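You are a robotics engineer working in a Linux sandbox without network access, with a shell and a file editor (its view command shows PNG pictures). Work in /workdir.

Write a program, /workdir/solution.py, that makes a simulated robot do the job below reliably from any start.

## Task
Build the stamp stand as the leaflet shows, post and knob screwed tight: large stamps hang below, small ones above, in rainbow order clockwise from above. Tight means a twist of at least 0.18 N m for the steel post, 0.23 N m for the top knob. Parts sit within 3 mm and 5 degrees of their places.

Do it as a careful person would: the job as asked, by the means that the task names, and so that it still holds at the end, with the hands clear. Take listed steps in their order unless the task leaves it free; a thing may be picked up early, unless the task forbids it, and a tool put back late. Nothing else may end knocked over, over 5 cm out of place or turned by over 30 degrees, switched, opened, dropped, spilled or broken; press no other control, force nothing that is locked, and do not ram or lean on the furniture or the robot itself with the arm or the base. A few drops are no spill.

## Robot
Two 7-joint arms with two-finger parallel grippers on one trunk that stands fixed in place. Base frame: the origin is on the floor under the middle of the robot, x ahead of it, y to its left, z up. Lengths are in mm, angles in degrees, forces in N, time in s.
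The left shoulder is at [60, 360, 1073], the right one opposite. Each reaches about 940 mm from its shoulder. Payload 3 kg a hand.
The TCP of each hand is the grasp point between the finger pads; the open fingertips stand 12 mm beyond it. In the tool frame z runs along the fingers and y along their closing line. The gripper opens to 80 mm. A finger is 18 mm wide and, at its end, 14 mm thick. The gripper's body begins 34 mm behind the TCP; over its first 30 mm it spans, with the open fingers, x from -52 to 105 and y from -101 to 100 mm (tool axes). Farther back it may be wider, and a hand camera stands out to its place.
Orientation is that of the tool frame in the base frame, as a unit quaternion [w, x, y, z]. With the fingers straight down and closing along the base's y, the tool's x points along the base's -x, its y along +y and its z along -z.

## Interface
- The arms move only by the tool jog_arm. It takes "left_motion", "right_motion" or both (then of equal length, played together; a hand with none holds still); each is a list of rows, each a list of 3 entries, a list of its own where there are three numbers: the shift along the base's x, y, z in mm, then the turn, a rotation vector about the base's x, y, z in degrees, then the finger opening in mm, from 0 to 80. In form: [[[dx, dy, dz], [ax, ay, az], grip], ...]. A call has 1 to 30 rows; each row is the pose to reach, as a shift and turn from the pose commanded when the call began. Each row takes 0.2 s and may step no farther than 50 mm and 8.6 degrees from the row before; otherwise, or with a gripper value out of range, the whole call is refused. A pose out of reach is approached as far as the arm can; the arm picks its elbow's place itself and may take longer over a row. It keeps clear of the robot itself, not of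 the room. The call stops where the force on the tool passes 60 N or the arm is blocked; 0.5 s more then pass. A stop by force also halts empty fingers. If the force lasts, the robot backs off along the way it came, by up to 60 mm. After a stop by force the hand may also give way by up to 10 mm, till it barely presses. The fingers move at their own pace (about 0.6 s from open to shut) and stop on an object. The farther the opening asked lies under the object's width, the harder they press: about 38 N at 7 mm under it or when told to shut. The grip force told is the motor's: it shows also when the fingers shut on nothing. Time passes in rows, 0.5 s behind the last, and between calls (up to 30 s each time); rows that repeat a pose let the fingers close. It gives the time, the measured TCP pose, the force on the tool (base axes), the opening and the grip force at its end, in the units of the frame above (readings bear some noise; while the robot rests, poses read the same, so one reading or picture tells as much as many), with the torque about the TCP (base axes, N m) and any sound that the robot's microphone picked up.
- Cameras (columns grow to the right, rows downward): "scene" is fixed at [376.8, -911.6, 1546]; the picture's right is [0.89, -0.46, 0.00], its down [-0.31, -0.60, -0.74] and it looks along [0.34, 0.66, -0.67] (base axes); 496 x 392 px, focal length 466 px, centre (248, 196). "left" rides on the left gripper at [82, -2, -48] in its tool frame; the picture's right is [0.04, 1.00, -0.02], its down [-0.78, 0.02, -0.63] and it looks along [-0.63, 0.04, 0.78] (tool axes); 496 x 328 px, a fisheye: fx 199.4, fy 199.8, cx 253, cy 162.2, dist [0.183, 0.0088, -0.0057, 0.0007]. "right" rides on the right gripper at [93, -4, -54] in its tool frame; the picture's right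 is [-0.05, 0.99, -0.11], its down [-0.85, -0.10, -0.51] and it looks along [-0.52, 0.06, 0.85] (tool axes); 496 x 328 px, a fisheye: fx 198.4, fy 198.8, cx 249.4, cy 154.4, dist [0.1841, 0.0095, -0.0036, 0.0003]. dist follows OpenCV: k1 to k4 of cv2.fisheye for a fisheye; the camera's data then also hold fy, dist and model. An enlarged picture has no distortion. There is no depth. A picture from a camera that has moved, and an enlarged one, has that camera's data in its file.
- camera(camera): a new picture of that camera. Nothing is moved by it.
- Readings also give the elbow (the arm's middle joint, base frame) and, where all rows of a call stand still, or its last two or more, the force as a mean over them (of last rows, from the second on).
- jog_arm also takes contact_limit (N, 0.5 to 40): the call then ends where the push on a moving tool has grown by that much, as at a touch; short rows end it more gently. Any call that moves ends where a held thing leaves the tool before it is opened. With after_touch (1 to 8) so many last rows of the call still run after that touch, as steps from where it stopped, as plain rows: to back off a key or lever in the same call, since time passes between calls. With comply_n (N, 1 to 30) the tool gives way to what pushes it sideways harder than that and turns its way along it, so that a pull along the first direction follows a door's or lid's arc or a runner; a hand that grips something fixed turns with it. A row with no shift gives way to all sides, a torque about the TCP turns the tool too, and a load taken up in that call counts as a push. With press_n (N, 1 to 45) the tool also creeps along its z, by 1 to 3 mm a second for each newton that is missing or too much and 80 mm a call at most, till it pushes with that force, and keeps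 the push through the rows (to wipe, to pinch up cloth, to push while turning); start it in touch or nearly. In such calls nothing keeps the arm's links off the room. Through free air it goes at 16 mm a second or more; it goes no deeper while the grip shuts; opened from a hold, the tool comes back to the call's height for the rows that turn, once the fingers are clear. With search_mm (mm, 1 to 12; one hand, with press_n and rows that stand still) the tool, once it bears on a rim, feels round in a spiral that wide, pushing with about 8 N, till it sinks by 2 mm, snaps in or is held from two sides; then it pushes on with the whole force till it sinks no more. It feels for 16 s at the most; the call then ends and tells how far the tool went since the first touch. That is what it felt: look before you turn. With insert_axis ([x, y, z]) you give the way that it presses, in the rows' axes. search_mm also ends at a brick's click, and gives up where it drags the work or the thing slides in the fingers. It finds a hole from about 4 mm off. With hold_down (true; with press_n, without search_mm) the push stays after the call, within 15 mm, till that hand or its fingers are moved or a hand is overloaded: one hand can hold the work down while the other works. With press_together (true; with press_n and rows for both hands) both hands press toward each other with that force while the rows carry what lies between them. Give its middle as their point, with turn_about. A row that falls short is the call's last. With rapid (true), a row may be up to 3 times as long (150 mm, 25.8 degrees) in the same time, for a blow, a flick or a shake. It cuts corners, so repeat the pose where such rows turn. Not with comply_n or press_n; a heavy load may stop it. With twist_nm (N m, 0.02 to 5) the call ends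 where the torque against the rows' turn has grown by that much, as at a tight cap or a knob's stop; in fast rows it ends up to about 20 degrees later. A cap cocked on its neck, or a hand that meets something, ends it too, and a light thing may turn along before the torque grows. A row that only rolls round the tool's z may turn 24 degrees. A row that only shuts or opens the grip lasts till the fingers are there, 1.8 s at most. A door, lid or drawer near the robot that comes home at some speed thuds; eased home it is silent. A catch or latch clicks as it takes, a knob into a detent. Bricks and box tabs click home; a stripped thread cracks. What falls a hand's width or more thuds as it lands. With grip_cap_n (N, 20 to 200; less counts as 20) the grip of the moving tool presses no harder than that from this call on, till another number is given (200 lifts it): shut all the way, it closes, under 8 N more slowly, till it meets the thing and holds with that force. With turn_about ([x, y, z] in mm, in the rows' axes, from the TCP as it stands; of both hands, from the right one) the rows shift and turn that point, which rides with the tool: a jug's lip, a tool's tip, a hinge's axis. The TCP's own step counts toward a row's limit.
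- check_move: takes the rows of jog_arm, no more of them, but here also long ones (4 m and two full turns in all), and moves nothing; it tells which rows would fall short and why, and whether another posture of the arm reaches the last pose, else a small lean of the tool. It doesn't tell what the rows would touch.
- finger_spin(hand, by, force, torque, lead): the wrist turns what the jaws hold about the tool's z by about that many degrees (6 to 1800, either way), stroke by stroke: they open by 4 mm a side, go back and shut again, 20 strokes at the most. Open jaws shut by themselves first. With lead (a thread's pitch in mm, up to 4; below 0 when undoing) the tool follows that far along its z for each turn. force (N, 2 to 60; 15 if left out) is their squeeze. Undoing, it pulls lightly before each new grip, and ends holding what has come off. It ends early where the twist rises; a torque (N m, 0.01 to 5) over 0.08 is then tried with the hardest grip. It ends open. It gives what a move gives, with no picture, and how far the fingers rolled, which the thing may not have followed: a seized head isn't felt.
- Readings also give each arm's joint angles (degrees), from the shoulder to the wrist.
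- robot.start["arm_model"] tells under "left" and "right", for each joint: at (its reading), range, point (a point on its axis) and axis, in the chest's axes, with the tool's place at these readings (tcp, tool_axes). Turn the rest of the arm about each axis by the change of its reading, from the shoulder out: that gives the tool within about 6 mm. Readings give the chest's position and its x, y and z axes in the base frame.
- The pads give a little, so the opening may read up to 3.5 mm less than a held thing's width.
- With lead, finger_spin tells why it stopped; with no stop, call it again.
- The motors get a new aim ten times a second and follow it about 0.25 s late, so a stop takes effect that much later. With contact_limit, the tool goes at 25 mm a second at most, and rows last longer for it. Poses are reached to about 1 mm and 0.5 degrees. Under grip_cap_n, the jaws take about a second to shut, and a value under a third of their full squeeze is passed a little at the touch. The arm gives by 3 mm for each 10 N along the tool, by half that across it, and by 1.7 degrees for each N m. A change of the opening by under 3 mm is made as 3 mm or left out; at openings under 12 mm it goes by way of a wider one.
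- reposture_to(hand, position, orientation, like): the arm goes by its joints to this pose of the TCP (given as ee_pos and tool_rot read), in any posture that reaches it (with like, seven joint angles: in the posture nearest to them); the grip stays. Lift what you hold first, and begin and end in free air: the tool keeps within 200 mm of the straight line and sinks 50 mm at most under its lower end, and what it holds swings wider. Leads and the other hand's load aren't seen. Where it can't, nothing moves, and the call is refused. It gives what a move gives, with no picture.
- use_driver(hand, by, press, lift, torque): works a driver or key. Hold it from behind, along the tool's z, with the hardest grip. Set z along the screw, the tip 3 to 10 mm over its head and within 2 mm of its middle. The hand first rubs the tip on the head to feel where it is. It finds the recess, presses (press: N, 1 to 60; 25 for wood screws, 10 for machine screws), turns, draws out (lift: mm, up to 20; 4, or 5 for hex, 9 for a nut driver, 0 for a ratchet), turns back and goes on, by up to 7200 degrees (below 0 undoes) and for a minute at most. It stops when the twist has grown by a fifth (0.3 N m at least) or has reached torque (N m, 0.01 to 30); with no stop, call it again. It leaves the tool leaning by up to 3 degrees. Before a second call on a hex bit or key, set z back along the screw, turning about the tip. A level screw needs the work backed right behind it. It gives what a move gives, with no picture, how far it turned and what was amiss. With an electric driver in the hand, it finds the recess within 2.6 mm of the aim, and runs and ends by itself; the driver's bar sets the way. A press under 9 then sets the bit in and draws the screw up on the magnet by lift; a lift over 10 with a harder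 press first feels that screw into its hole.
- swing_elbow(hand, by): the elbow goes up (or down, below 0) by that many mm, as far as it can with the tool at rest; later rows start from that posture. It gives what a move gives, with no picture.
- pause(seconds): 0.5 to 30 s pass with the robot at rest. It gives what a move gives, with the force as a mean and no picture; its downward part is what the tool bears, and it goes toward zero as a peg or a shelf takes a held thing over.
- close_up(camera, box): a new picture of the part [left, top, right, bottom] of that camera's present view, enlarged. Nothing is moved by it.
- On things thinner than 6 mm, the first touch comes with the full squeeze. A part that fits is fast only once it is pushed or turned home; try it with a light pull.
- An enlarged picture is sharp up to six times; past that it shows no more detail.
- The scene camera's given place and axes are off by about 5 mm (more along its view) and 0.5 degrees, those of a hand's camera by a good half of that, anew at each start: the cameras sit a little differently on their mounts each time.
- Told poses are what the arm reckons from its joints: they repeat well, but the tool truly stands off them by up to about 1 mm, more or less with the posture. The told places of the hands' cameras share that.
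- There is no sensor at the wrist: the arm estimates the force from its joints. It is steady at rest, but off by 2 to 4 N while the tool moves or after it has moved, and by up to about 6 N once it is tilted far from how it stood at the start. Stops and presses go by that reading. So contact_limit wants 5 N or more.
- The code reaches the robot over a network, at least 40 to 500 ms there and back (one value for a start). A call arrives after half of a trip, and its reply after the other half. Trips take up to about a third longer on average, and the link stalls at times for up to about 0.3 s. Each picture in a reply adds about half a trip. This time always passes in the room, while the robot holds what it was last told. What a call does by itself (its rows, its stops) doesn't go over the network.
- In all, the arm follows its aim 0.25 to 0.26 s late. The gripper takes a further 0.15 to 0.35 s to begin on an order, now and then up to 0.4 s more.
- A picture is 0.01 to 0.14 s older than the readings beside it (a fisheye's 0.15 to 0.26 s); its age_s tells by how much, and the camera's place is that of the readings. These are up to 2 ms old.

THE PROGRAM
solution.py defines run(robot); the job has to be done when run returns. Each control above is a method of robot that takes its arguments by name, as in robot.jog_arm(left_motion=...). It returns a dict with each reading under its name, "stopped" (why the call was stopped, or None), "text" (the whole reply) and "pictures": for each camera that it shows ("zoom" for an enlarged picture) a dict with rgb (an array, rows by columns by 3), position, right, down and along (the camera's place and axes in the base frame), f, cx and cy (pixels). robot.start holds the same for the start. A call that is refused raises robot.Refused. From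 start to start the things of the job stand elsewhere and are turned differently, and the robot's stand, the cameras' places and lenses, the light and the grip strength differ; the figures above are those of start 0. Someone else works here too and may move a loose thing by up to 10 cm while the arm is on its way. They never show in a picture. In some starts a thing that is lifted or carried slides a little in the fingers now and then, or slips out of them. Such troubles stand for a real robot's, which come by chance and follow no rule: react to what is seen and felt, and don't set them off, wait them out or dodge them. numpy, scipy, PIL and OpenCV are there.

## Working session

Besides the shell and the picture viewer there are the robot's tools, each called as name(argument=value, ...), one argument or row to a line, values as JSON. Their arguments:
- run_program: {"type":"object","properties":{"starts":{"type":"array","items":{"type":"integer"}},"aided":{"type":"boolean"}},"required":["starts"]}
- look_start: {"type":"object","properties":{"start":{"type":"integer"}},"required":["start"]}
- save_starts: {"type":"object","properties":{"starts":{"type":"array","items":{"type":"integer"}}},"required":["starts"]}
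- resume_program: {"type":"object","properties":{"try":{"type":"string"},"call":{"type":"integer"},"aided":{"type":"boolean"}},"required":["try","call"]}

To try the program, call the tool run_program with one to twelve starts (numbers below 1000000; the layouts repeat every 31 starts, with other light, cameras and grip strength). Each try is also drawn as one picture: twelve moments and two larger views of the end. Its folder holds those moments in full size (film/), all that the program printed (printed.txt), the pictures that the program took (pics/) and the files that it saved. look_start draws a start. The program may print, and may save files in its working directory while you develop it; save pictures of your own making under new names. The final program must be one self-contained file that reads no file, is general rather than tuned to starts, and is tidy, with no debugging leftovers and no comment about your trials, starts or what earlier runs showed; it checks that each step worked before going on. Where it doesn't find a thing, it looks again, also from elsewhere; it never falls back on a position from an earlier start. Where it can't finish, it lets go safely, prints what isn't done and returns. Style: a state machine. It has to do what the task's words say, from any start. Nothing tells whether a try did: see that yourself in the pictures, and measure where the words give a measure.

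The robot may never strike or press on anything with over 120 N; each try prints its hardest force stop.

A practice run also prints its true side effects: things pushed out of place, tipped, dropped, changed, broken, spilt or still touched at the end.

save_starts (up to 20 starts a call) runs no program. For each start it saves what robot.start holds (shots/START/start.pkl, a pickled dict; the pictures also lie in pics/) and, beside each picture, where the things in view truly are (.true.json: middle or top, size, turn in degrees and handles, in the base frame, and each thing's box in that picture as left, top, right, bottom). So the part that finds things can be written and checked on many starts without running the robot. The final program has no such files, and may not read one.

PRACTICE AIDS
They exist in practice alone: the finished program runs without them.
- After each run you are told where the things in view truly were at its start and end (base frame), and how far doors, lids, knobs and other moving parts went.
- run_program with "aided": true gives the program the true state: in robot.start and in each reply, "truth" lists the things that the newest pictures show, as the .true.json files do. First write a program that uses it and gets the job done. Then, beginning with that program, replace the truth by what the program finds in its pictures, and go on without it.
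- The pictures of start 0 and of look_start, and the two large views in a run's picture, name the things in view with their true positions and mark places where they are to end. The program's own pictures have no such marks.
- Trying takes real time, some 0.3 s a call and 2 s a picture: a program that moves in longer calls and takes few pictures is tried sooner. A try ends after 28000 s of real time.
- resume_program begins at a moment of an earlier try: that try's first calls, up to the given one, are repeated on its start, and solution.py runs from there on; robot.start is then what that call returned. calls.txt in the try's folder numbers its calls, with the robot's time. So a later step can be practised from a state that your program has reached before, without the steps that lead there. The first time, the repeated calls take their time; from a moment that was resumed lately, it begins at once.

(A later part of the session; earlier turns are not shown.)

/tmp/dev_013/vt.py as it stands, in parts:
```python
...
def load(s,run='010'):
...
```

run_program(
  starts=[16,17,18,19,20,21,22,23,24,25,26,27],
  aided=false,
)

```text
start 16: the program ran to its end; ended at 1135 s after 677 calls; force stops 0; side effects: none; picture: runs/040_start16/film.png
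truly, at the start (base frame, mm): stamp stand foot middle [517.0, -199.0, 794.0], turned -90.0 degrees; large slotted disc middle [469.0, -25.0, 749.0], turned -80.0 degrees; large red stamp middle [642.0, -587.0, 776.0], turned 97.0 degrees; large orange stamp middle [617.0, -466.0, 776.0], turned 29.0 degrees; large yellow stamp middle [430.0, -322.0, 776.0], turned -76.0 degrees; large green stamp middle [589.0, -344.0, 776.0], turned 154.0 degrees; large blue stamp middle [432.0, -451.0, 776.0], turned 12.0 degrees; large purple stamp middle [392.0, -525.0, 776.0], turned -163.0 degrees; small slotted disc middle [531.0, -711.0, 749.0], turned 73.0 degrees; small red stamp middle [704.0, -559.0, 776.0], turned 34.0 degrees; small orange stamp middle [487.0, -441.0, 776.0], turned 143.0 degrees; small yellow stamp middle [410.0, -268.0, 776.0], turned -102.0 degrees; small green stamp middle [496.0, -372.0, 776.0], turned 145.0 degrees; small blue stamp middle [391.0, -163.0, 776.0], turned -27.0 degrees; small purple stamp middle [743.0, -486.0, 776.0], turned 32.0 degrees; steel post middle [604.0, 16.0, 806.0], turned -10.0 degrees
truly, at the end (base frame, mm): stamp stand foot middle [528.0, -200.0, 794.0], turned -159.0 degrees; large slotted disc middle [527.0, -200.0, 828.0], turned -155.0 degrees; large red stamp middle [553.0, -255.0, 811.0], turned 105.0 degrees; large orange stamp middle [494.0, -249.0, 811.0], turned 24.0 degrees; large yellow stamp middle [468.0, -196.0, 811.0], turned -163.0 degrees; large green stamp middle [502.0, -147.0, 811.0], turned 6.0 degrees; large blue stamp middle [561.0, -152.0, 811.0], turned -112.0 degrees; large purple stamp middle [587.0, -206.0, 811.0], turned 168.0 degrees; small slotted disc middle [527.0, -201.0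, 922.0], turned 85.0 degrees; small red stamp middle [547.0, -243.0, 905.0], turned 138.0 degrees; small orange stamp middle [502.0, -239.0, 905.0], turned -151.0 degrees; small yellow stamp middle [481.0, -197.0, 905.0], turned -143.0 degrees; small green stamp middle [507.0, -160.0, 905.0], turned 55.0 degrees; small blue stamp middle [553.0, -163.0, 905.0], turned -113.0 degrees; small purple stamp middle [574.0, -205.0, 905.0], turned 136.0 degrees; steel post middle [528.0, -200.0, 889.0], turned 113.0 degrees
The stamp stand is built.

start 17: the program ran to its end; ended at 1132 s after 605 calls; force stops 0; side effects: none; picture: runs/040_start17/film.png
truly, at the start (base frame, mm): stamp stand foot middle [624.0, -125.0, 811.0], turned -73.0 degrees; large slotted disc middle [468.0, 63.0, 765.0], turned 127.0 degrees; large red stamp middle [499.0, -417.0, 793.0], turned -93.0 degrees; large orange stamp middle [757.0, -512.0, 793.0], turned -133.0 degrees; large yellow stamp middle [871.0, -335.0, 793.0], turned -102.0 degrees; large green stamp middle [525.0, -222.0, 793.0], turned 4.0 degrees; large blue stamp middle [500.0, -339.0, 793.0], turned 60.0 degrees; large purple stamp middle [585.0, -299.0, 793.0], turned 168.0 degrees; small slotted disc middle [618.0, -506.0, 765.0], turned 79.0 degrees; small red stamp middle [579.0, -380.0, 793.0], turned -27.0 degrees; small orange stamp middle [677.0, -377.0, 793.0], turned 83.0 degrees; small yellow stamp middle [792.0, -389.0, 793.0], turned -161.0 degrees; small green stamp middle [713.0, -318.0, 793.0], turned 118.0 degrees; small blue stamp middle [480.0, -219.0, 793.0], turned -130.0 degrees; small purple stamp middle [722.0, -263.0, 793.0], turned 51.0 degrees; steel post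 middle [592.0, 114.0, 823.0], turned 81.0 degrees
truly, at the end (base frame, mm): stamp stand foot middle [630.0, -128.0, 811.0], turned 102.0 degrees; large slotted disc middle [630.0, -127.0, 846.0], turned -76.0 degrees; large red stamp middle [588.0, -84.0, 828.0], turned -174.0 degrees; large orange stamp middle [646.0, -69.0, 828.0], turned 122.0 degrees; large yellow stamp middle [689.0, -111.0, 828.0], turned 31.0 degrees; large green stamp middle [672.0, -170.0, 828.0], turned 128.0 degrees; large blue stamp middle [614.0, -185.0, 828.0], turned -94.0 degrees; large purple stamp middle [570.0, -140.0, 828.0], turned -178.0 degrees; small slotted disc middle [630.0, -127.0, 942.0], turned 103.0 degrees; small red stamp middle [598.0, -94.0, 924.0], turned -62.0 degrees; small orange stamp middle [644.0, -82.0, 924.0], turned 144.0 degrees; small yellow stamp middle [677.0, -116.0, 924.0], turned 22.0 degrees; small green stamp middle [663.0, -161.0, 924.0], turned -119.0 degrees; small blue stamp middle [617.0, -172.0, 924.0], turned -79.0 degrees; small purple stamp middle [583.0, -138.0, 924.0], turned 28.0 degrees; steel post middle [630.0, -128.0, 907.0], turned 99.0 degrees
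The stamp stand is built.

start 18: the program ran to its end; ended at 1240 s after 712 calls; force stops 0; side effects: none; picture: runs/040_start18/film.png
truly, at the start (base frame, mm): stamp stand foot middle [777.0, 9.0, 796.0], turned -104.0 degrees; large slotted disc middle [698.0, 238.0, 752.0], turned -104.0 degrees; large red stamp middle [842.0, -172.0, 778.0], turned 147.0 degrees; large orange stamp middle [634.0, -195.0, 778.0], turned 119.0 degrees; large yellow stamp middle [714.0, -155.0, 778.0], turned 4.0 degrees; large green stamp middle [828.0, -110.0, 778.0], turned -178.0 degrees; large blue stamp middle [635.0, -86.0, 778.0], turned -150.0 degrees; large purple stamp middle [780.0, -143.0, 778.0], turned -171.0 degrees; small slotted disc middle [697.0, -474.0, 752.0], turned -165.0 degrees; small red stamp middle [679.0, 27.0, 778.0], turned 162.0 degrees; small orange stamp middle [838.0, -314.0, 778.0], turned -157.0 degrees; small yellow stamp middle [857.0, -217.0, 778.0], turned 102.0 degrees; small green stamp middle [766.0, -221.0, 778.0], turned 42.0 degrees; small blue stamp middle [760.0, -291.0, 778.0], turned -110.0 degrees; small purple stamp middle [666.0, -308.0, 778.0], turned 23.0 degrees; steel post middle [835.0, 272.0, 807.0], turned -70.0 degrees
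truly, at the end (base frame, mm): stamp stand foot middle [745.0, 84.0, 796.0], turned -49.0 degrees; large slotted disc middle [745.0, 84.0, 828.0], turned -44.0 degrees; large red stamp middle [762.0, 29.0, 812.0], turned -130.0 degrees; large orange stamp middle [707.0, 42.0, 812.0], turned 141.0 degrees; large yellow stamp middle [689.0, 96.0, 812.0], turned 1.0 degrees; large green stamp middle [729.0, 138.0, 812.0], turned 157.0 degrees; large blue stamp middle [784.0, 125.0, 812.0], turned 161.0 degrees; large purple stamp middle [802.0, 71.0, 812.0], turned -17.0 degrees; small slotted disc middle [744.0, 84.0, 919.0], turned 17.0 degrees; small red stamp middle [757.0, 42.0, 903.0], turned -115.0 degrees; small orange stamp middle [715.0, 51.0, 903.0], turned -134.0 degrees; small yellow stamp middle [700.0, 94.0, 903.0], turned 77.0 degrees; small green stamp middle [730.0, 127.0, 903.0], turned -66.0 degrees; small blue stamp middle [774.0, 117.0, 903.0], turned 105.0 degrees; small purple stamp middle [787.0, 73.0, 903.0], turned -146.0 degrees; steel post middle [745.0, 84.0, 887.0], turned -78.0 degrees
The stamp stand is built.

start 19: the program ran to its end; ended at 1151 s after 675 calls; force stops 0; side effects: none; picture: runs/040_start19/film.png
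truly, at the start (base frame, mm): stamp stand foot middle [653.0, -270.0, 800.0], turned -89.0 degrees; large slotted disc middle [517.0, 55.0, 755.0], turned 84.0 degrees; large red stamp middle [740.0, -532.0, 782.0], turned 18.0 degrees; large orange stamp middle [539.0, -610.0, 782.0], turned -121.0 degrees; large yellow stamp middle [604.0, -83.0, 782.0], turned 180.0 degrees; large green stamp middle [528.0, -439.0, 782.0], turned 162.0 degrees; large blue stamp middle [497.0, -322.0, 782.0], turned 35.0 degrees; large purple stamp middle [662.0, -449.0, 782.0], turned 88.0 degrees; small slotted disc middle [586.0, -731.0, 755.0], turned -173.0 degrees; small red stamp middle [707.0, -572.0, 782.0], turned 145.0 degrees; small orange stamp middle [608.0, -393.0, 782.0], turned -165.0 degrees; small yellow stamp middle [518.0, -125.0, 782.0], turned -37.0 degrees; small green stamp middle [584.0, -542.0, 782.0], turned -105.0 degrees; small blue stamp middle [603.0, -464.0, 782.0], turned -166.0 degrees; small purple stamp middle [519.0, -272.0, 782.0], turned -84.0 degrees; steel post middle [684.0, -10.0, 812.0], turned 115.0 degrees
truly, at the end (base frame, mm): stamp stand foot middle [650.0, -264.0, 800.0], turned 154.0 degrees; large slotted disc middle [650.0, -264.0, 834.0], turned -77.0 degrees; large red stamp middle [593.0, -279.0, 817.0], turned 23.0 degrees; large orange stamp middle [610.0, -222.0, 817.0], turned -131.0 degrees; large yellow stamp middle [668.0, -207.0, 817.0], turned -179.0 degrees; large green stamp middle [706.0, -250.0, 817.0], turned 7.0 degrees; large blue stamp middle [691.0, -307.0, 817.0], turned -71.0 degrees; large purple stamp middle [633.0, -321.0, 817.0], turned -42.0 degrees; small slotted disc middle [651.0,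 -265.0, 928.0], turned -136.0 degrees; small red stamp middle [607.0, -275.0, 910.0], turned 172.0 degrees; small orange stamp middle [619.0, -231.0, 910.0], turned 87.0 degrees; small yellow stamp middle [665.0, -220.0, 910.0], turned -35.0 degrees; small green stamp middle [697.0, -253.0, 910.0], turned -51.0 degrees; small blue stamp middle [682.0, -299.0, 910.0], turned -20.0 degrees; small purple stamp middle [638.0, -308.0, 910.0], turned -23.0 degrees; steel post middle [650.0, -264.0, 894.0], turned 163.0 degrees
The stamp stand is built.

start 20: the program ran to its end; ended at 891 s after 662 calls; force stops 0; side effects: none; picture: runs/040_start20/film.png
truly, at the start (base frame, mm): stamp stand foot middle [509.0, -317.0, 802.0], turned 95.0 degrees; large slotted disc middle [580.0, -94.0, 752.0], turned -96.0 degrees; large red stamp middle [825.0, -610.0, 782.0], turned -85.0 degrees; large orange stamp middle [688.0, -505.0, 782.0], turned -88.0 degrees; large yellow stamp middle [607.0, -571.0, 782.0], turned -71.0 degrees; large green stamp middle [456.0, -510.0, 782.0], turned 20.0 degrees; large blue stamp middle [515.0, -495.0, 782.0], turned -79.0 degrees; large purple stamp middle [551.0, -564.0, 782.0], turned -102.0 degrees; small slotted disc middle [648.0, -716.0, 752.0], turned -11.0 degrees; small red stamp middle [622.0, -503.0, 782.0], turned -15.0 degrees; small orange stamp middle [710.0, -264.0, 782.0], turned -103.0 degrees; small yellow stamp middle [496.0, -550.0, 782.0], turned 67.0 degrees; small green stamp middle [455.0, -581.0, 782.0], turned 27.0 degrees; small blue stamp middle [517.0, -635.0, 782.0], turned -133.0 degrees; small purple stamp middle [468.0, -452.0, 782.0], turned -107.0 degrees; steel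 post middle [715.0, -51.0, 815.0], turned 157.0 degrees
truly, at the end (base frame, mm): stamp stand foot middle [509.0, -317.0, 802.0], turned 95.0 degrees; large slotted disc middle [580.0, -94.0, 752.0], turned -96.0 degrees; large red stamp middle [825.0, -610.0, 782.0], turned -85.0 degrees; large orange stamp middle [688.0, -505.0, 782.0], turned -88.0 degrees; large yellow stamp middle [607.0, -571.0, 782.0], turned -71.0 degrees; large green stamp middle [456.0, -510.0, 782.0], turned 20.0 degrees; large blue stamp middle [515.0, -495.0, 782.0], turned -79.0 degrees; large purple stamp middle [551.0, -564.0, 782.0], turned -102.0 degrees; small slotted disc middle [648.0, -716.0, 752.0], turned -11.0 degrees; small red stamp middle [622.0, -503.0, 782.0], turned -15.0 degrees; small orange stamp middle [710.0, -264.0, 782.0], turned -103.0 degrees; small yellow stamp middle [496.0, -550.0, 782.0], turned 67.0 degrees; small green stamp middle [455.0, -581.0, 782.0], turned 27.0 degrees; small blue stamp middle [517.0, -635.0, 782.0], turned -133.0 degrees; small purple stamp middle [468.0, -452.0, 782.0], turned -107.0 degrees; steel post middle [715.0, -51.0, 815.0], turned 157.0 degrees
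Giving up: the right arm has no way to the None.
Not done: the whole stand.

start 21: the program ran to its end; ended at 1196 s after 649 calls; force stops 0; side effects: none; picture: runs/040_start21/film.png
truly, at the start (base frame, mm): stamp stand foot middle [683.0, -99.0, 811.0], turned -111.0 degrees; large slotted disc middle [545.0, 106.0, 765.0], turned -79.0 degrees; large red stamp middle [547.0, -212.0, 792.0], turned -87.0 degrees; large orange stamp middle [656.0, -479.0, 792.0], turned -97.0 degrees; large yellow stamp middle [654.0, -278.0, 792.0], turned 143.0 degrees; large green stamp middle [759.0, -329.0, 792.0], turned 160.0 degrees; large blue stamp middle [713.0, -209.0, 792.0], turned -67.0 degrees; large purple stamp middle [627.0, -352.0, 792.0], turned -104.0 degrees; small slotted disc middle [891.0, -481.0, 765.0], turned -134.0 degrees; small red stamp middle [607.0, -219.0, 792.0], turned -165.0 degrees; small orange stamp middle [540.0, -82.0, 792.0], turned -109.0 degrees; small yellow stamp middle [709.0, -529.0, 792.0], turned -25.0 degrees; small green stamp middle [904.0, -301.0, 792.0], turned 125.0 degrees; small blue stamp middle [710.0, -355.0, 792.0], turned -153.0 degrees; small purple stamp middle [488.0, -86.0, 792.0], turned 22.0 degrees; steel post middle [687.0, 188.0, 823.0], turned 70.0 degrees
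truly, at the end (base frame, mm): stamp stand foot middle [686.0, -101.0, 811.0], turned 7.0 degrees; large slotted disc middle [686.0, -100.0, 846.0], turned 4.0 degrees; large red stamp middle [681.0, -40.0, 828.0], turned 91.0 degrees; large orange stamp middle [736.0, -67.0, 828.0], turned 118.0 degrees; large yellow stamp middle [741.0, -127.0, 828.0], turned -75.0 degrees; large green stamp middle [689.0, -161.0, 828.0], turned -118.0 degrees; large blue stamp middle [635.0, -133.0, 828.0], turned -117.0 degrees; large purple stamp middle [631.0, -74.0, 828.0], turned -142.0 degrees; small slotted disc middle [686.0, -101.0, 942.0], turned -176.0 degrees; small red stamp middle [681.0, -53.0, 924.0], turned 85.0 degrees; small orange stamp middle [725.0, -76.0, 924.0], turned 177.0 degrees; small yellow stamp middle [728.0, -121.0, 924.0], turned 128.0 degrees; small green stamp middle [690.0, -148.0, 924.0], turned 171.0 degrees; small blue stamp middle [645.0, -128.0, 924.0], turned -107.0 degrees; small purple stamp middle [643.0, -80.0, 924.0], turned -40.0 degrees; steel post middle [686.0, -101.0, 908.0], turned -48.0 degrees
The stamp stand is built.

start 22: the program ran to its end; ended at 523 s after 386 calls; force stops 0; side effects: none; picture: runs/040_start22/film.png
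truly, at the start (base frame, mm): stamp stand foot middle [383.0, -242.0, 802.0], turned 72.0 degrees; large slotted disc middle [442.0, -30.0, 754.0], turned -108.0 degrees; large red stamp middle [371.0, -358.0, 782.0], turned 148.0 degrees; large orange stamp middle [500.0, -532.0, 782.0], turned 74.0 degrees; large yellow stamp middle [463.0, -429.0, 782.0], turned -149.0 degrees; large green stamp middle [362.0, -422.0, 782.0], turned 120.0 degrees; large blue stamp middle [522.0, -442.0, 782.0], turned -112.0 degrees; large purple stamp middle [424.0, -515.0, 782.0], turned 42.0 degrees; small slotted disc middle [427.0, -660.0, 754.0], turned -122.0 degrees; small red stamp middle [482.0, -345.0, 782.0], turned 49.0 degrees; small orange stamp middle [310.0, -491.0, 782.0], turned 74.0 degrees; small yellow stamp middle [520.0, -285.0, 782.0], turned 4.0 degrees; small green stamp middle [497.0, -192.0, 782.0], turned -7.0 degrees; small blue stamp middle [602.0, -552.0, 782.0], turned -138.0 degrees; small purple stamp middle [352.0, -487.0, 782.0], turned -159.0 degrees; steel post middle [571.0, -14.0, 814.0], turned 150.0 degrees
truly, at the end (base frame, mm): stamp stand foot middle [383.0, -242.0, 802.0], turned 72.0 degrees; large slotted disc middle [442.0, -30.0, 754.0], turned -108.0 degrees; large red stamp middle [371.0, -358.0, 782.0], turned 148.0 degrees; large orange stamp middle [500.0, -532.0, 782.0], turned 74.0 degrees; large yellow stamp middle [463.0, -429.0, 782.0], turned -149.0 degrees; large green stamp middle [362.0, -422.0, 782.0], turned 120.0 degrees; large blue stamp middle [522.0, -442.0, 782.0], turned -112.0 degrees; large purple stamp middle [424.0, -515.0, 782.0], turned 42.0 degrees; small slotted disc middle [427.0, -660.0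, 754.0], turned -122.0 degrees; small red stamp middle [482.0, -345.0, 782.0], turned 49.0 degrees; small orange stamp middle [310.0, -491.0, 782.0], turned 74.0 degrees; small yellow stamp middle [520.0, -285.0, 782.0], turned 4.0 degrees; small green stamp middle [497.0, -192.0, 782.0], turned -7.0 degrees; small blue stamp middle [602.0, -552.0, 782.0], turned -138.0 degrees; small purple stamp middle [352.0, -487.0, 782.0], turned -159.0 degrees; steel post middle [571.0, -14.0, 814.0], turned 150.0 degrees
Giving up: the right arm has no way to the None.
Not done: the whole stand.

start 23: the program ran to its end; ended at 893 s after 515 calls; force stops 0; side effects: none; picture: runs/040_start23/film.png
truly, at the start (base frame, mm): stamp stand foot middle [501.0, -298.0, 798.0], turned -113.0 degrees; large slotted disc middle [408.0, -61.0, 749.0], turned -152.0 degrees; large red stamp middle [347.0, -288.0, 778.0], turned -163.0 degrees; large orange stamp middle [651.0, -606.0, 778.0], turned -35.0 degrees; large yellow stamp middle [340.0, -224.0, 778.0], turned 76.0 degrees; large green stamp middle [271.0, -458.0, 778.0], turned -86.0 degrees; large blue stamp middle [463.0, -431.0, 778.0], turned -8.0 degrees; large purple stamp middle [419.0, -518.0, 778.0], turned 2.0 degrees; small slotted disc middle [487.0, -742.0, 749.0], turned -178.0 degrees; small red stamp middle [377.0, -682.0, 778.0], turned 48.0 degrees; small orange stamp middle [526.0, -425.0, 778.0], turned 16.0 degrees; small yellow stamp middle [514.0, -616.0, 778.0], turned 102.0 degrees; small green stamp middle [348.0, -355.0, 778.0], turned -101.0 degrees; small blue stamp middle [382.0, -607.0, 778.0], turned -150.0 degrees; small purple stamp middle [279.0, -602.0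, 778.0], turned -127.0 degrees; steel post middle [557.0, -64.0, 811.0], turned -71.0 degrees
truly, at the end (base frame, mm): stamp stand foot middle [501.0, -298.0, 798.0], turned -113.0 degrees; large slotted disc middle [408.0, -61.0, 749.0], turned -152.0 degrees; large red stamp middle [347.0, -288.0, 778.0], turned -163.0 degrees; large orange stamp middle [651.0, -606.0, 778.0], turned -35.0 degrees; large yellow stamp middle [340.0, -224.0, 778.0], turned 76.0 degrees; large green stamp middle [271.0, -458.0, 778.0], turned -86.0 degrees; large blue stamp middle [463.0, -431.0, 778.0], turned -8.0 degrees; large purple stamp middle [419.0, -518.0, 778.0], turned 2.0 degrees; small slotted disc middle [487.0, -742.0, 749.0], turned -178.0 degrees; small red stamp middle [377.0, -682.0, 778.0], turned 48.0 degrees; small orange stamp middle [526.0, -425.0, 778.0], turned 16.0 degrees; small yellow stamp middle [514.0, -616.0, 778.0], turned 102.0 degrees; small green stamp middle [348.0, -355.0, 778.0], turned -101.0 degrees; small blue stamp middle [382.0, -607.0, 778.0], turned -150.0 degrees; small purple stamp middle [279.0, -602.0, 778.0], turned -127.0 degrees; steel post middle [557.0, -64.0, 811.0], turned -71.0 degrees
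Giving up: the right arm has no way to the None.
Not done: the whole stand.

start 24: the program ran to its end; ended at 1036 s after 610 calls; force stops 0; side effects: none; picture: runs/040_start24/film.png
truly, at the start (base frame, mm): stamp stand foot middle [577.0, -398.0, 798.0], turned -81.0 degrees; large slotted disc middle [518.0, -144.0, 752.0], turned -2.0 degrees; large red stamp middle [704.0, -758.0, 779.0], turned -49.0 degrees; large orange stamp middle [489.0, -604.0, 779.0], turned 69.0 degrees; large yellow stamp middle [480.0, -671.0, 779.0], turned -43.0 degrees; large green stamp middle [435.0, -468.0, 779.0], turned 87.0 degrees; large blue stamp middle [626.0, -641.0, 779.0], turned 178.0 degrees; large purple stamp middle [373.0, -706.0, 779.0], turned 84.0 degrees; small slotted disc middle [471.0, -792.0, 752.0], turned -21.0 degrees; small red stamp middle [492.0, -550.0, 779.0], turned -113.0 degrees; small orange stamp middle [419.0, -596.0, 779.0], turned 11.0 degrees; small yellow stamp middle [742.0, -692.0, 779.0], turned 123.0 degrees; small green stamp middle [561.0, -539.0, 779.0], turned -28.0 degrees; small blue stamp middle [422.0, -535.0, 779.0], turned 14.0 degrees; small purple stamp middle [432.0, -305.0, 779.0], turned 122.0 degrees; steel post middle [665.0, -156.0, 809.0], turned 52.0 degrees
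truly, at the end (base frame, mm): stamp stand foot middle [532.0, -379.0, 798.0], turned -96.0 degrees; large slotted disc middle [533.0, -379.0, 831.0], turned -49.0 degrees; large red stamp middle [589.0, -398.0, 814.0], turned -151.0 degrees; large orange stamp middle [543.0, -437.0, 814.0], turned -118.0 degrees; large yellow stamp middle [488.0, -419.0, 814.0], turned -26.0 degrees; large green stamp middle [477.0, -359.0, 814.0], turned 21.0 degrees; large blue stamp middle [522.0, -320.0, 814.0], turned 159.0 degrees; large purple stamp middle [577.0, -339.0, 814.0], turned 125.0 degrees; small slotted disc middle [532.0, -379.0, 926.0], turned 11.0 degrees; small red stamp middle [576.0, -395.0, 909.0], turned -72.0 degrees; small orange stamp middle [541.0, -424.0, 909.0], turned 136.0 degrees; small yellow stamp middle [498.0, -409.0, 909.0], turned 128.0 degrees; small green stamp middle [488.0, -363.0, 909.0], turned 0.0 degrees; small blue stamp middle [523.0, -332.0, 909.0], turned 126.0 degrees; small purple stamp middle [567.0, -348.0, 909.0], turned -112.0 degrees; steel post middle [532.0, -379.0, 892.0], turned 156.0 degrees
The stamp stand is built.

start 25: the program ran to its end; ended at 744 s after 448 calls; force stops 0; side effects: none; picture: runs/040_start25/film.png
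truly, at the start (base frame, mm): stamp stand foot middle [663.0, -89.0, 810.0], turned -84.0 degrees; large slotted disc middle [503.0, 133.0, 765.0], turned 157.0 degrees; large red stamp middle [812.0, -359.0, 792.0], turned 9.0 degrees; large orange stamp middle [580.0, -144.0, 792.0], turned -174.0 degrees; large yellow stamp middle [709.0, -252.0, 792.0], turned 78.0 degrees; large green stamp middle [496.0, -42.0, 792.0], turned -73.0 degrees; large blue stamp middle [731.0, -166.0, 792.0], turned -56.0 degrees; large purple stamp middle [955.0, -270.0, 792.0], turned -177.0 degrees; small slotted disc middle [695.0, -465.0, 765.0], turned -108.0 degrees; small red stamp middle [911.0, -351.0, 792.0], turned -123.0 degrees; small orange stamp middle [636.0, -194.0, 792.0], turned 17.0 degrees; small yellow stamp middle [610.0, -248.0, 792.0], turned -81.0 degrees; small green stamp middle [575.0, -283.0, 792.0], turned 13.0 degrees; small blue stamp middle [713.0, -306.0, 792.0], turned -94.0 degrees; small purple stamp middle [777.0, -265.0, 792.0], turned -161.0 degrees; steel post middle [666.0, 202.0, 822.0], turned -140.0 degrees
truly, at the end (base frame, mm): stamp stand foot middle [664.0, -90.0, 810.0], turned -86.0 degrees; large slotted disc middle [664.0, -90.0, 844.0], turned 125.0 degrees; large red stamp middle [717.0, -116.0, 826.0], turned 104.0 degrees; large orange stamp middle [670.0, -149.0, 826.0], turned -120.0 degrees; large yellow stamp middle [615.0, -124.0, 826.0], turned 66.0 degrees; large green stamp middle [611.0, -64.0, 826.0], turned -62.0 degrees; large blue stamp middle [660.0, -30.0, 826.0], turned 134.0 degrees; large purple stamp middle [955.0, -270.0, 792.0], turned -177.0 degrees; small slotted disc middle [695.0, -465.0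, 765.0], turned -108.0 degrees; small red stamp middle [911.0, -351.0, 792.0], turned -123.0 degrees; small orange stamp middle [636.0, -194.0, 792.0], turned 17.0 degrees; small yellow stamp middle [610.0, -248.0, 792.0], turned -81.0 degrees; small green stamp middle [575.0, -283.0, 792.0], turned 13.0 degrees; small blue stamp middle [713.0, -306.0, 792.0], turned -94.0 degrees; small purple stamp middle [777.0, -265.0, 792.0], turned -161.0 degrees; steel post middle [664.0, -90.0, 904.0], turned -3.0 degrees
Not found: the large purple stamp.
Not done: the small disc isn't on the stand; the small orange stamp isn't on the stand; the small red stamp isn't on the stand; the small yellow stamp isn't on the stand; the small green stamp isn't on the stand; the small blue stamp isn't on the stand; the small purple stamp isn't on the stand; the knob isn't on the stand; the large purple stamp isn't on the stand.

start 26: the program ran to its end; ended at 732 s after 558 calls; force stops 0; side effects: none; picture: runs/040_start26/film.png
truly, at the start (base frame, mm): stamp stand foot middle [555.0, -200.0, 806.0], turned 24.0 degrees; large slotted disc middle [455.0, 141.0, 756.0], turned -163.0 degrees; large red stamp middle [413.0, -42.0, 786.0], turned -146.0 degrees; large orange stamp middle [548.0, -419.0, 786.0], turned -68.0 degrees; large yellow stamp middle [719.0, -489.0, 786.0], turned 168.0 degrees; large green stamp middle [616.0, -586.0, 786.0], turned 62.0 degrees; large blue stamp middle [494.0, -334.0, 786.0], turned -175.0 degrees; large purple stamp middle [416.0, -169.0, 786.0], turned -35.0 degrees; small slotted disc middle [457.0, -623.0, 756.0], turned -176.0 degrees; small red stamp middle [605.0, -411.0, 786.0], turned 8.0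 degrees; small orange stamp middle [525.0, -20.0, 786.0], turned -43.0 degrees; small yellow stamp middle [437.0, -324.0, 786.0], turned -76.0 degrees; small green stamp middle [394.0, -238.0, 786.0], turned 150.0 degrees; small blue stamp middle [395.0, -293.0, 786.0], turned -139.0 degrees; small purple stamp middle [429.0, -445.0, 786.0], turned -160.0 degrees; steel post middle [591.0, 87.0, 818.0], turned -168.0 degrees
truly, at the end (base frame, mm): stamp stand foot middle [555.0, -200.0, 806.0], turned 24.0 degrees; large slotted disc middle [455.0, 141.0, 756.0], turned -163.0 degrees; large red stamp middle [413.0, -42.0, 786.0], turned -146.0 degrees; large orange stamp middle [548.0, -419.0, 786.0], turned -68.0 degrees; large yellow stamp middle [719.0, -489.0, 786.0], turned 168.0 degrees; large green stamp middle [616.0, -586.0, 786.0], turned 62.0 degrees; large blue stamp middle [494.0, -334.0, 786.0], turned -175.0 degrees; large purple stamp middle [416.0, -169.0, 786.0], turned -35.0 degrees; small slotted disc middle [457.0, -623.0, 756.0], turned -176.0 degrees; small red stamp middle [605.0, -411.0, 786.0], turned 8.0 degrees; small orange stamp middle [525.0, -20.0, 786.0], turned -43.0 degrees; small yellow stamp middle [437.0, -324.0, 786.0], turned -76.0 degrees; small green stamp middle [394.0, -238.0, 786.0], turned 150.0 degrees; small blue stamp middle [395.0, -293.0, 786.0], turned -139.0 degrees; small purple stamp middle [429.0, -445.0, 786.0], turned -160.0 degrees; steel post middle [591.0, 87.0, 818.0], turned -168.0 degrees
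Giving up: the left arm has no way to the None.
Not done: the whole stand.

start 27: the program ran to its end; ended at 520 s after 377 calls; force stops 0; side effects: none; picture: runs/040_start27/film.png
truly, at the start (base frame, mm): stamp stand foot middle [369.0, -248.0, 801.0], turned -155.0 degrees; large slotted disc middle [383.0, -41.0, 752.0], turned -7.0 degrees; large red stamp middle [399.0, -466.0, 781.0], turned -86.0 degrees; large orange stamp middle [266.0, -380.0, 781.0], turned 130.0 degrees; large yellow stamp middle [288.0, -616.0, 781.0], turned 57.0 degrees; large green stamp middle [338.0, -515.0, 781.0], turned 29.0 degrees; large blue stamp middle [399.0, -678.0, 781.0], turned 115.0 degrees; large purple stamp middle [234.0, -608.0, 781.0], turned -131.0 degrees; small slotted disc middle [441.0, -817.0, 752.0], turned 146.0 degrees; small red stamp middle [313.0, -443.0, 781.0], turned 98.0 degrees; small orange stamp middle [360.0, -392.0, 781.0], turned -110.0 degrees; small yellow stamp middle [257.0, -746.0, 781.0], turned 26.0 degrees; small green stamp middle [479.0, -394.0, 781.0], turned -178.0 degrees; small blue stamp middle [312.0, -382.0, 781.0], turned -60.0 degrees; small purple stamp middle [438.0, -416.0, 781.0], turned -157.0 degrees; steel post middle [526.0, -73.0, 813.0], turned -25.0 degrees
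truly, at the end (base frame, mm): stamp stand foot middle [369.0, -248.0, 801.0], turned -155.0 degrees; large slotted disc middle [383.0, -41.0, 752.0], turned -7.0 degrees; large red stamp middle [399.0, -466.0, 781.0], turned -86.0 degrees; large orange stamp middle [266.0, -380.0, 781.0], turned 130.0 degrees; large yellow stamp middle [288.0, -616.0, 781.0], turned 57.0 degrees; large green stamp middle [338.0, -515.0, 781.0], turned 29.0 degrees; large blue stamp middle [399.0, -678.0, 781.0], turned 115.0 degrees; large purple stamp middle [234.0, -608.0, 781.0], turned -131.0 degrees; small slotted disc middle [441.0, -817.0, 752.0], turned 146.0 degrees; small red stamp middle [313.0, -443.0, 781.0], turned 98.0 degrees; small orange stamp middle [360.0, -392.0, 781.0], turned -110.0 degrees; small yellow stamp middle [257.0, -746.0, 781.0], turned 26.0 degrees; small green stamp middle [479.0, -394.0, 781.0], turned -178.0 degrees; small blue stamp middle [312.0, -382.0, 781.0], turned -60.0 degrees; small purple stamp middle [438.0, -416.0, 781.0], turned -157.0 degrees; steel post middle [526.0, -73.0, 813.0], turned -25.0 degrees
Giving up: the right arm has no way to the None.
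Not done: the whole stand.
```

View /workdir/runs/040_start27/film.png

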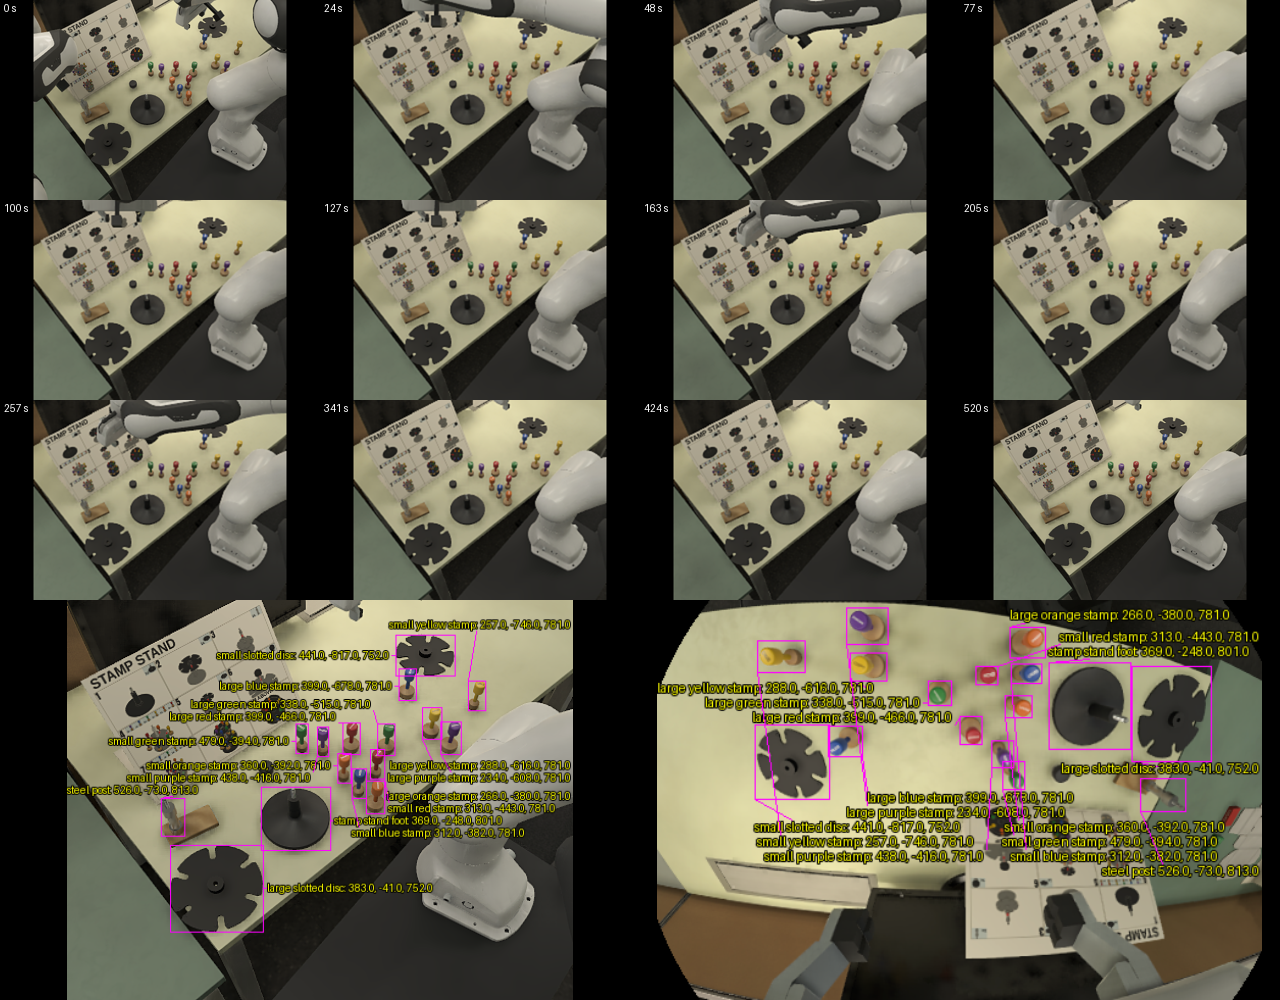

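```bash
cd /workdir && cat mont.py; ls runs/040_start27 runs/040_start27/film; ls runs/040_start27/pics | head -12; head -30 runs/040_start27/calls.txt | cut -c1-150
```

```text
import sys
from PIL import Image
def mont(files,cols,out,scale=1):
    ims=[Image.open(f).convert('RGB') for f in files]
    W=max(i.width for i in ims);H=max(i.height for i in ims)
    rows=(len(ims)+cols-1)//cols
    im=Image.new('RGB',(W*cols,H*rows))
    for j,i in enumerate(ims): im.paste(i,((j%cols)*W,(j//cols)*H))
    if scale!=1: im=im.resize((int(im.width*scale),int(im.height*scale)),Image.LANCZOS)
    im.save(out)
if __name__=='__main__':
    mont(sys.argv[4:],int(sys.argv[2]),sys.argv[1],float(sys.argv[3]))
runs/040_start27:
calls.txt
film
film.png
pics
printed.txt
solution.py

runs/040_start27/film:
00_0s.png
01_24s.png
02_48s.png
03_77s.png
04_100s.png
05_127s.png
06_163s.png
07_205s.png
08_257s.png
09_341s.png
10_424s.png
11_520s.png
000_left.json
000_left.png
000_right.json
000_right.png
000_scene.json
000_scene.png
003_zoom.json
003_zoom.png
007_zoom.json
007_zoom.png
010_zoom.json
010_zoom.png
1 2.0 s jog_arm
2 3.1 s pause
3 3.2 s close_up
4 5.1 s jog_arm
5 6.3 s pause
6 6.4 s close_up
7 8.9 s jog_arm
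8 10.0 s pause
9 10.1 s close_up
10 12.6 s jog_arm
11 13.7 s pause
12 13.8 s close_up
13 16.4 s check_move
14 18.4 s jog_arm
15 18.5 s check_move
16 20.9 s jog_arm
17 22.1 s pause
18 22.2 s close_up
19 22.6 s check_move
20 24.2 s jog_arm
21 26.3 s reposture_to
22 29.0 s jog_arm
23 30.1 s pause
24 30.2 s close_up
25 34.5 s jog_arm
26 35.6 s pause
27 35.7 s close_up
28 39.0 s jog_arm
29 40.1 s pause
30 40.2 s close_up
```

```bash
cd /workdir/dev && ls ../shots | tr '\n' ' '; python3 - <<'E'
import pickle,glob,numpy as np
np.set_printoptions(precision=2,suppress=True,linewidth=200)
d=pickle.load(open(sorted(glob.glob('/workdir/shots/*/start.pkl'))[0],'rb'))
m=d['arm_model']['right']
print(m)
E
cat fk.py; cat fks; cat vt.py | head -30
```

```text
0 1 10 11 12 13 14 15 2 3 4 5 6 7 8 9 {'at': [-1.88, -24.87, -0.68, 141.58, -0.34, 63.3, -2.44], 'range': [[-164.0, 164.0], [-99.0, 99.0], [-164.0, 164.0], [6.0, 174.0], [-164.0, 164.0], [-33.0, 179.0], [-209.0, 119.0]], 'point': [[60.0, -360.0, 0.0], [60.0, -360.0, 0.0], [-72.8, -355.6, 286.7], [1.9, -359.1, 321.4], [381.7, -375.2, 222.5], [381.7, -375.2, 222.5], [469.6, -378.8, 115.5]], 'axis': [[0.0, 0.0, 1.0], [0.0329, 0.9995, 0.0], [-0.4204, 0.0138, 0.9072], [0.0436, 0.999, 0.005], [0.8925, -0.0367, -0.4495], [0.041, 0.9992, -0.0003], [-0.0002, -0.0003, -1.0]], 'slides': [False, False, False, False, False, False, False], 'tcp': [469.6, -378.8, 15.5], 'tool_axes': [[-1.0, -0.0017, 0.0002], [-0.0017, 1.0, -0.0003], [-0.0002, -0.0003, -1.0]]}
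"""offline planner test: fk.py first last [pdrop] [v]"""
exec(open('/workdir/dev/rp.py').read())
import time,traceback
BASE=[r for r in runs('01[123]_start*') if glob.glob(f'/workdir/runs/{r}/st_*')]
BASE=list({r.split('_')[1]:r for r in BASE}.values())
class Fake:
    class Refused(Exception): pass
    def set(s,h,T):
        q=np.roll(Rotation.from_matrix(T[:3,:3]).as_quat(),1); return {h+'_ee_pos':T[:3,3].copy(),h+'_tool_rot':q,'stopped':None}
    def check_move(s,**k): return {'text':'every row is in reach'}
    def reposture_to(s,hand,position,orientation,like):
        s.ev.append('repost'); return {hand+'_ee_pos':position,hand+'_tool_rot':orientation,'stopped':None,hand+'_joint angles':[0]*7}
    def jog_arm(s,**k):
        job=s.job; h='left' if 'left_motion' in k else 'right'; arm=job.arms[HANDS.index(h)]; rows=k[h+'_motion']
        prev=[np.zeros(3)]*2
        for r in rows:
            assert norm(np.subtract(r[0],prev[0]))<=50,'row mm'
            d=turn_vector(turn(r[1])@turn(prev[1]).T); assert norm(d)<=8.6 or norm(d)<=24 and abs(unit(d)@arm.T[:3,2])>0.99,('row deg',d); prev=r
        row=rows[-1]; stop=None
        if job.hold is not None and s.state in('hang','set_down','mount') and s.drop and 'contact_limit' not in k and row[2]==0:
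            row=rows[s.rng.integers(min(len(rows),10))]; stop='the held thing left the tool'; s.drop=False; s.ev.append('DROP '+short(job.part))
        T=pose(arm.T[:3,3]+row[0],turn(row[1])@arm.T[:3,:3])
        if job.hold is not None and 'contact_limit' in k:
            p=job.part.at(T@job.hold)
            gap=p.lowest-job.scene.desk if s.state=='set_down' else p.origin[2]-job.scene.place_of(job.part)[2,3]-6*(p.kind in SCREWED)
            if gap<0: T=shifted(T,-gap*Z); stop='force'
        return {**s.set(h,T),h+'_finger_gap':row[2] or s.width,'stopped':stop}
def short(p): return str(p).replace('large ','L').replace('small ','S').replace(' stamp','')
def free(sc,p,gap):
    pts=sc.obstacles([q for q in sc.known if str(q)==str(p)]); loc=apply(inverse(sc.leaflet),p.centre)
    return min(norm(p.centre-[60,y,1073]) for y in(360,-360))<945 and p.distance(sc.fixed).min()>1.6*gap and p.distance(pts).min()>gap and not(loc[0]>-p.radius-gap and abs(loc[1])<195) and cv2.pointPolygonTest(sc.area,tuple(p.centre[:2]),True)>-25 and all(q.distance(p.centre)>5 for q in sc.known if str(q)!=str(p))
def look(job,*a,**k):
    sc,rng=job.scene,job.arm.robot.rng; sc.stand_known=True
    for p in list(sc.missing):
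        for i in range(999):
            Ts=resting_poses(p,True); q=p.at(shifted(Ts[rng.integers(len(Ts))],[*(p.origin[:2]+rng.normal(0,55,2)),sc.desk]))
            if free(sc,q,1): break
        p.T=q.T; p.only_seen_from=None; sc.put(p,sc.loose)
Job.look=look
def fos(sc,p,v): p.T=sc.place_of(p); return True
Scene.colours_seen=lambda *a:1.0
Scene.find_on_stand=fos; Scene.follow_lower_tier=lambda *a:None
class Outline:
    def __init__(s,*a): s.share=0
def close_on(job,part,width): job.arm.robot.width=width; job.arm.grip(0); job.arm.robot.drop=job.arm.robot.rng.random()<PD*(part.kind not in PLATES)
Job.close_on=close_on
_st=Job.stroke
Job.stroke=lambda job,a,*r,**k:(1.0,True) if k and job.turns_left()<0 else _st(job,a,*r,**k)
def state(n):
    old=getattr(Job,n)
    def new(job):
        r=job.arm.robot; r.state=n
        if V: print(n,job.part,job.arm.hand,job.arm.T[:3,3])
        if n in('set_down','move_stand'): r.ev.append(('turn' if job.stand_turn else 'SHIFT') if n[0]=='m' else 'relay '+short(job.part))
        try: return old(job)
        except Trouble as e:
            r.ev.append('!'+str(e).replace('the ',''))
            if V: print('   ',e)
            if r.ev.count(r.ev[-1])==1: pickle.dump(plain(job),open(f"/tmp/fk_{r.seed}_{len({x for x in r.ev if x[0]=='!'})}.pkl",'wb'))
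            if V==2: raise SystemExit(job)
            raise
    setattr(Job,n,new)
for n in 'choose fetch deliver set_down mount hang check move_stand remeasure inspect finish screw'.split(): state(n)
def make(seed):
    rng=np.random.default_rng(seed); run=BASE[seed%len(BASE)]; r=Fake(); r.rng=rng; r.seed=seed; r.ev=[]; r.drop=False; r.width=0
    for f in sorted(glob.glob(f'/workdir/runs/{run}/st_*')):
        d=pickle.load(open(f,'rb'))
        if d['scene']['area'] is not None: break
    job=r.job=restore(r,d); job.survey=job.choose; sc=job.scene; r.run=run
    st=[p for p in sc.loose if p.colour]
    for p,T in zip(st,[st[i].T for i in rng.permutation(12)]): p.T=T
    for p in sc.loose:
        if p.kind=='post': continue
        for i in range(30):
            q=p.at(turned(shifted(p.T,heading(rng.uniform(0,360))*rng.uniform(0,70)),Z*rng.uniform(0,360)))
            if free(sc,q,14): p.T=q.T; break
    return job
def ld(name):
    r=Fake(); r.rng=np.random.default_rng(0); r.ev=[]; r.drop=False; r.width=0; r.seed='x'; r.job=restore(r,pickle.load(open(f'/tmp/fk_{name}.pkl','rb'))); r.job.survey=r.job.choose; return r.job
def top(job,k=0.62):
    sc=job.scene; im=np.full((int(760*k),int(1000*k),3),255,np.uint8); P=lambda p:(int((350-p[1])*k),int((1060-p[0])*k))
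    C=dict(red=(255,0,0),orange=(255,140,0),yellow=(210,210,0),green=(0,170,0),blue=(0,0,255),purple=(160,0,200))
    for p in sc.fixed: cv2.circle(im,P(p),1,(190,190,190),-1)
    cv2.polylines(im,[np.array([P(p[0]) for p in sc.area])],True,(200,220,255))
    for q in sc.known+job.held():
        for p in apply(q.T,surface_points(q.kind)*q.scale): cv2.circle(im,P(p),1,C.get(q.colour,(0,0,0)),-1)
    for a in job.arms: cv2.circle(im,P(a.shoulder),int(790*k),(255,200,200)); cv2.drawMarker(im,P(a.T[:3,3]),(255,0,255))
    return im
PD=0; V=0
if __name__=='__main__':
    PD=float(sys.argv[3]); V=len(sys.argv)>4
    for seed in range(int(sys.argv[1]),int(sys.argv[2])):
        job=make(seed); t=time.time()
        try:
            with contextlib.redirect_stdout(sys.stdout if V else None): job.run()
        except Exception: traceback.print_exc()
        print(seed,job.arm.robot.run[9:],'FAIL' if job.undone() else 'ok','%.0fs'%(time.time()-t),', '.join(k+(f' x{n}' if n>1 else '') for k,n in collections.Counter(job.arm.robot.ev).items()),flush=True)
#!/bin/bash
# fks first count pdrop
export OMP_NUM_THREADS=1 OPENBLAS_NUM_THREADS=1; cd /workdir/dev; m=$(($1+$2/2))
python3 fk.py $1 $m $3 > /tmp/a.txt 2>&1 & python3 fk.py $m $(($1+$2)) $3 > /tmp/b.txt 2>&1; wait
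cat /tmp/a.txt /tmp/b.txt | sed -E "s/, ![a-z]* arm didn't arrive \(held thing left tool\)( x[0-9]*)?//g" | grep -E 'FAIL|!|repost x|[^n] x[3-9]|x[0-9][0-9]|Error|File' | cut -c1-230; echo "ok: $(cat /tmp/a.txt /tmp/b.txt | grep -c ' ok ') of $2"
import pickle,glob,os,sys
from PIL import Image
D=os.path.dirname(os.path.abspath(__file__))
for f in ('a_shapes','b_vision','c_find','d_arm','e_scene','f_plan','g_job'):
    if os.path.exists(f'{D}/{f}.py'): exec(compile(open(f'{D}/{f}.py').read(),f,'exec'))
np.set_printoptions(precision=2,suppress=True,linewidth=170)
STARTS=[1,2,3,4,5,7,9,12,13,14,15]
def mkview(p,W):
    t,R,gap,_=p['poses'][p['cam']]; tool=pose(t,R)
    v=View(p,tool,inverse(tool)@camera_pose(p),gap,W[p['cam']]); v.cam=p['cam']; v.raw=p
    return v
def truth_parts(T):
    s=np.mean([T['large slotted disc']['size'][0]/168,T['stamp stand foot']['size'][0]/136,T['small slotted disc']['size'][0]/140])
    z0=np.mean([t['centre'][2]-h*s/2 for n,t in T.items() for k,h in (('foot',110),('disc',16),('red',72)) if k in n]+[T['stamp stand foot']['foot_top_z'][0]])
    P={}
    for n,t in T.items():
        w=n.split(); kind={'foot':'foot','post':'post','disc':w[0]+' disc','stamp':w[0]+' stamp','knob':'knob'}[w[-1]]
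        p=Part(kind,pose([*t['centre'][:2],z0+(12*s if kind=='post' else 0)],turn(Z*t['yaw'])),s,w[1] if w[-1]=='stamp' else None); P[str(p)]=p
    return P,s,z0
def load(s,run='010'):
    P=pickle.load(open(f'{D}/../runs/{run}_start{s}/pics.pkl','rb'))
    W={'right':white_of(P['s0']),'left':white_of(P['s2'])}
    V={k:mkview(p,W) for k,p in P.items()}
    for h in HANDS:
        vs=[v for v in V.values() if v.cam==h]
        M=pose(np.mean([v.mount[:3,3] for v in vs],0),Rotation.from_matrix([v.mount[:3,:3] for v in vs]).mean().as_matrix())
        for v in vs: v.tool=camera_pose(v.raw)@inverse(M); v.mount=M; v.told=M
    return (V,*truth_parts(P['s0']['truth']))
def draw(v,parts,others=(),k=2,crop=None,span=1.5):
    im=cv2.resize(np.clip(v.rgb*1.4,0,255).astype('uint8'),None,fx=k,fy=k,interpolation=cv2.INTER_CUBIC)
```

```bash
cd /workdir && ls runs/040_start27/pics/*.png | head -12 | xargs -n1 basename | tr '\n' ' '; python3 mont.py /tmp/m.png 4 0.5 $(for s in 27 22 25; do ls runs/040_start$s/pics/*zoom.png | head -4; done); python3 -c "
from PIL import Image; print(Image.open('/tmp/m.png').size)"
```

```text
000_left.png 000_right.png 000_scene.png 003_zoom.png 007_zoom.png 010_zoom.png 014_zoom.png 021_zoom.png 029_zoom.png 033_zoom.png 036_zoom.png 040_zoom.png (992, 744)
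```

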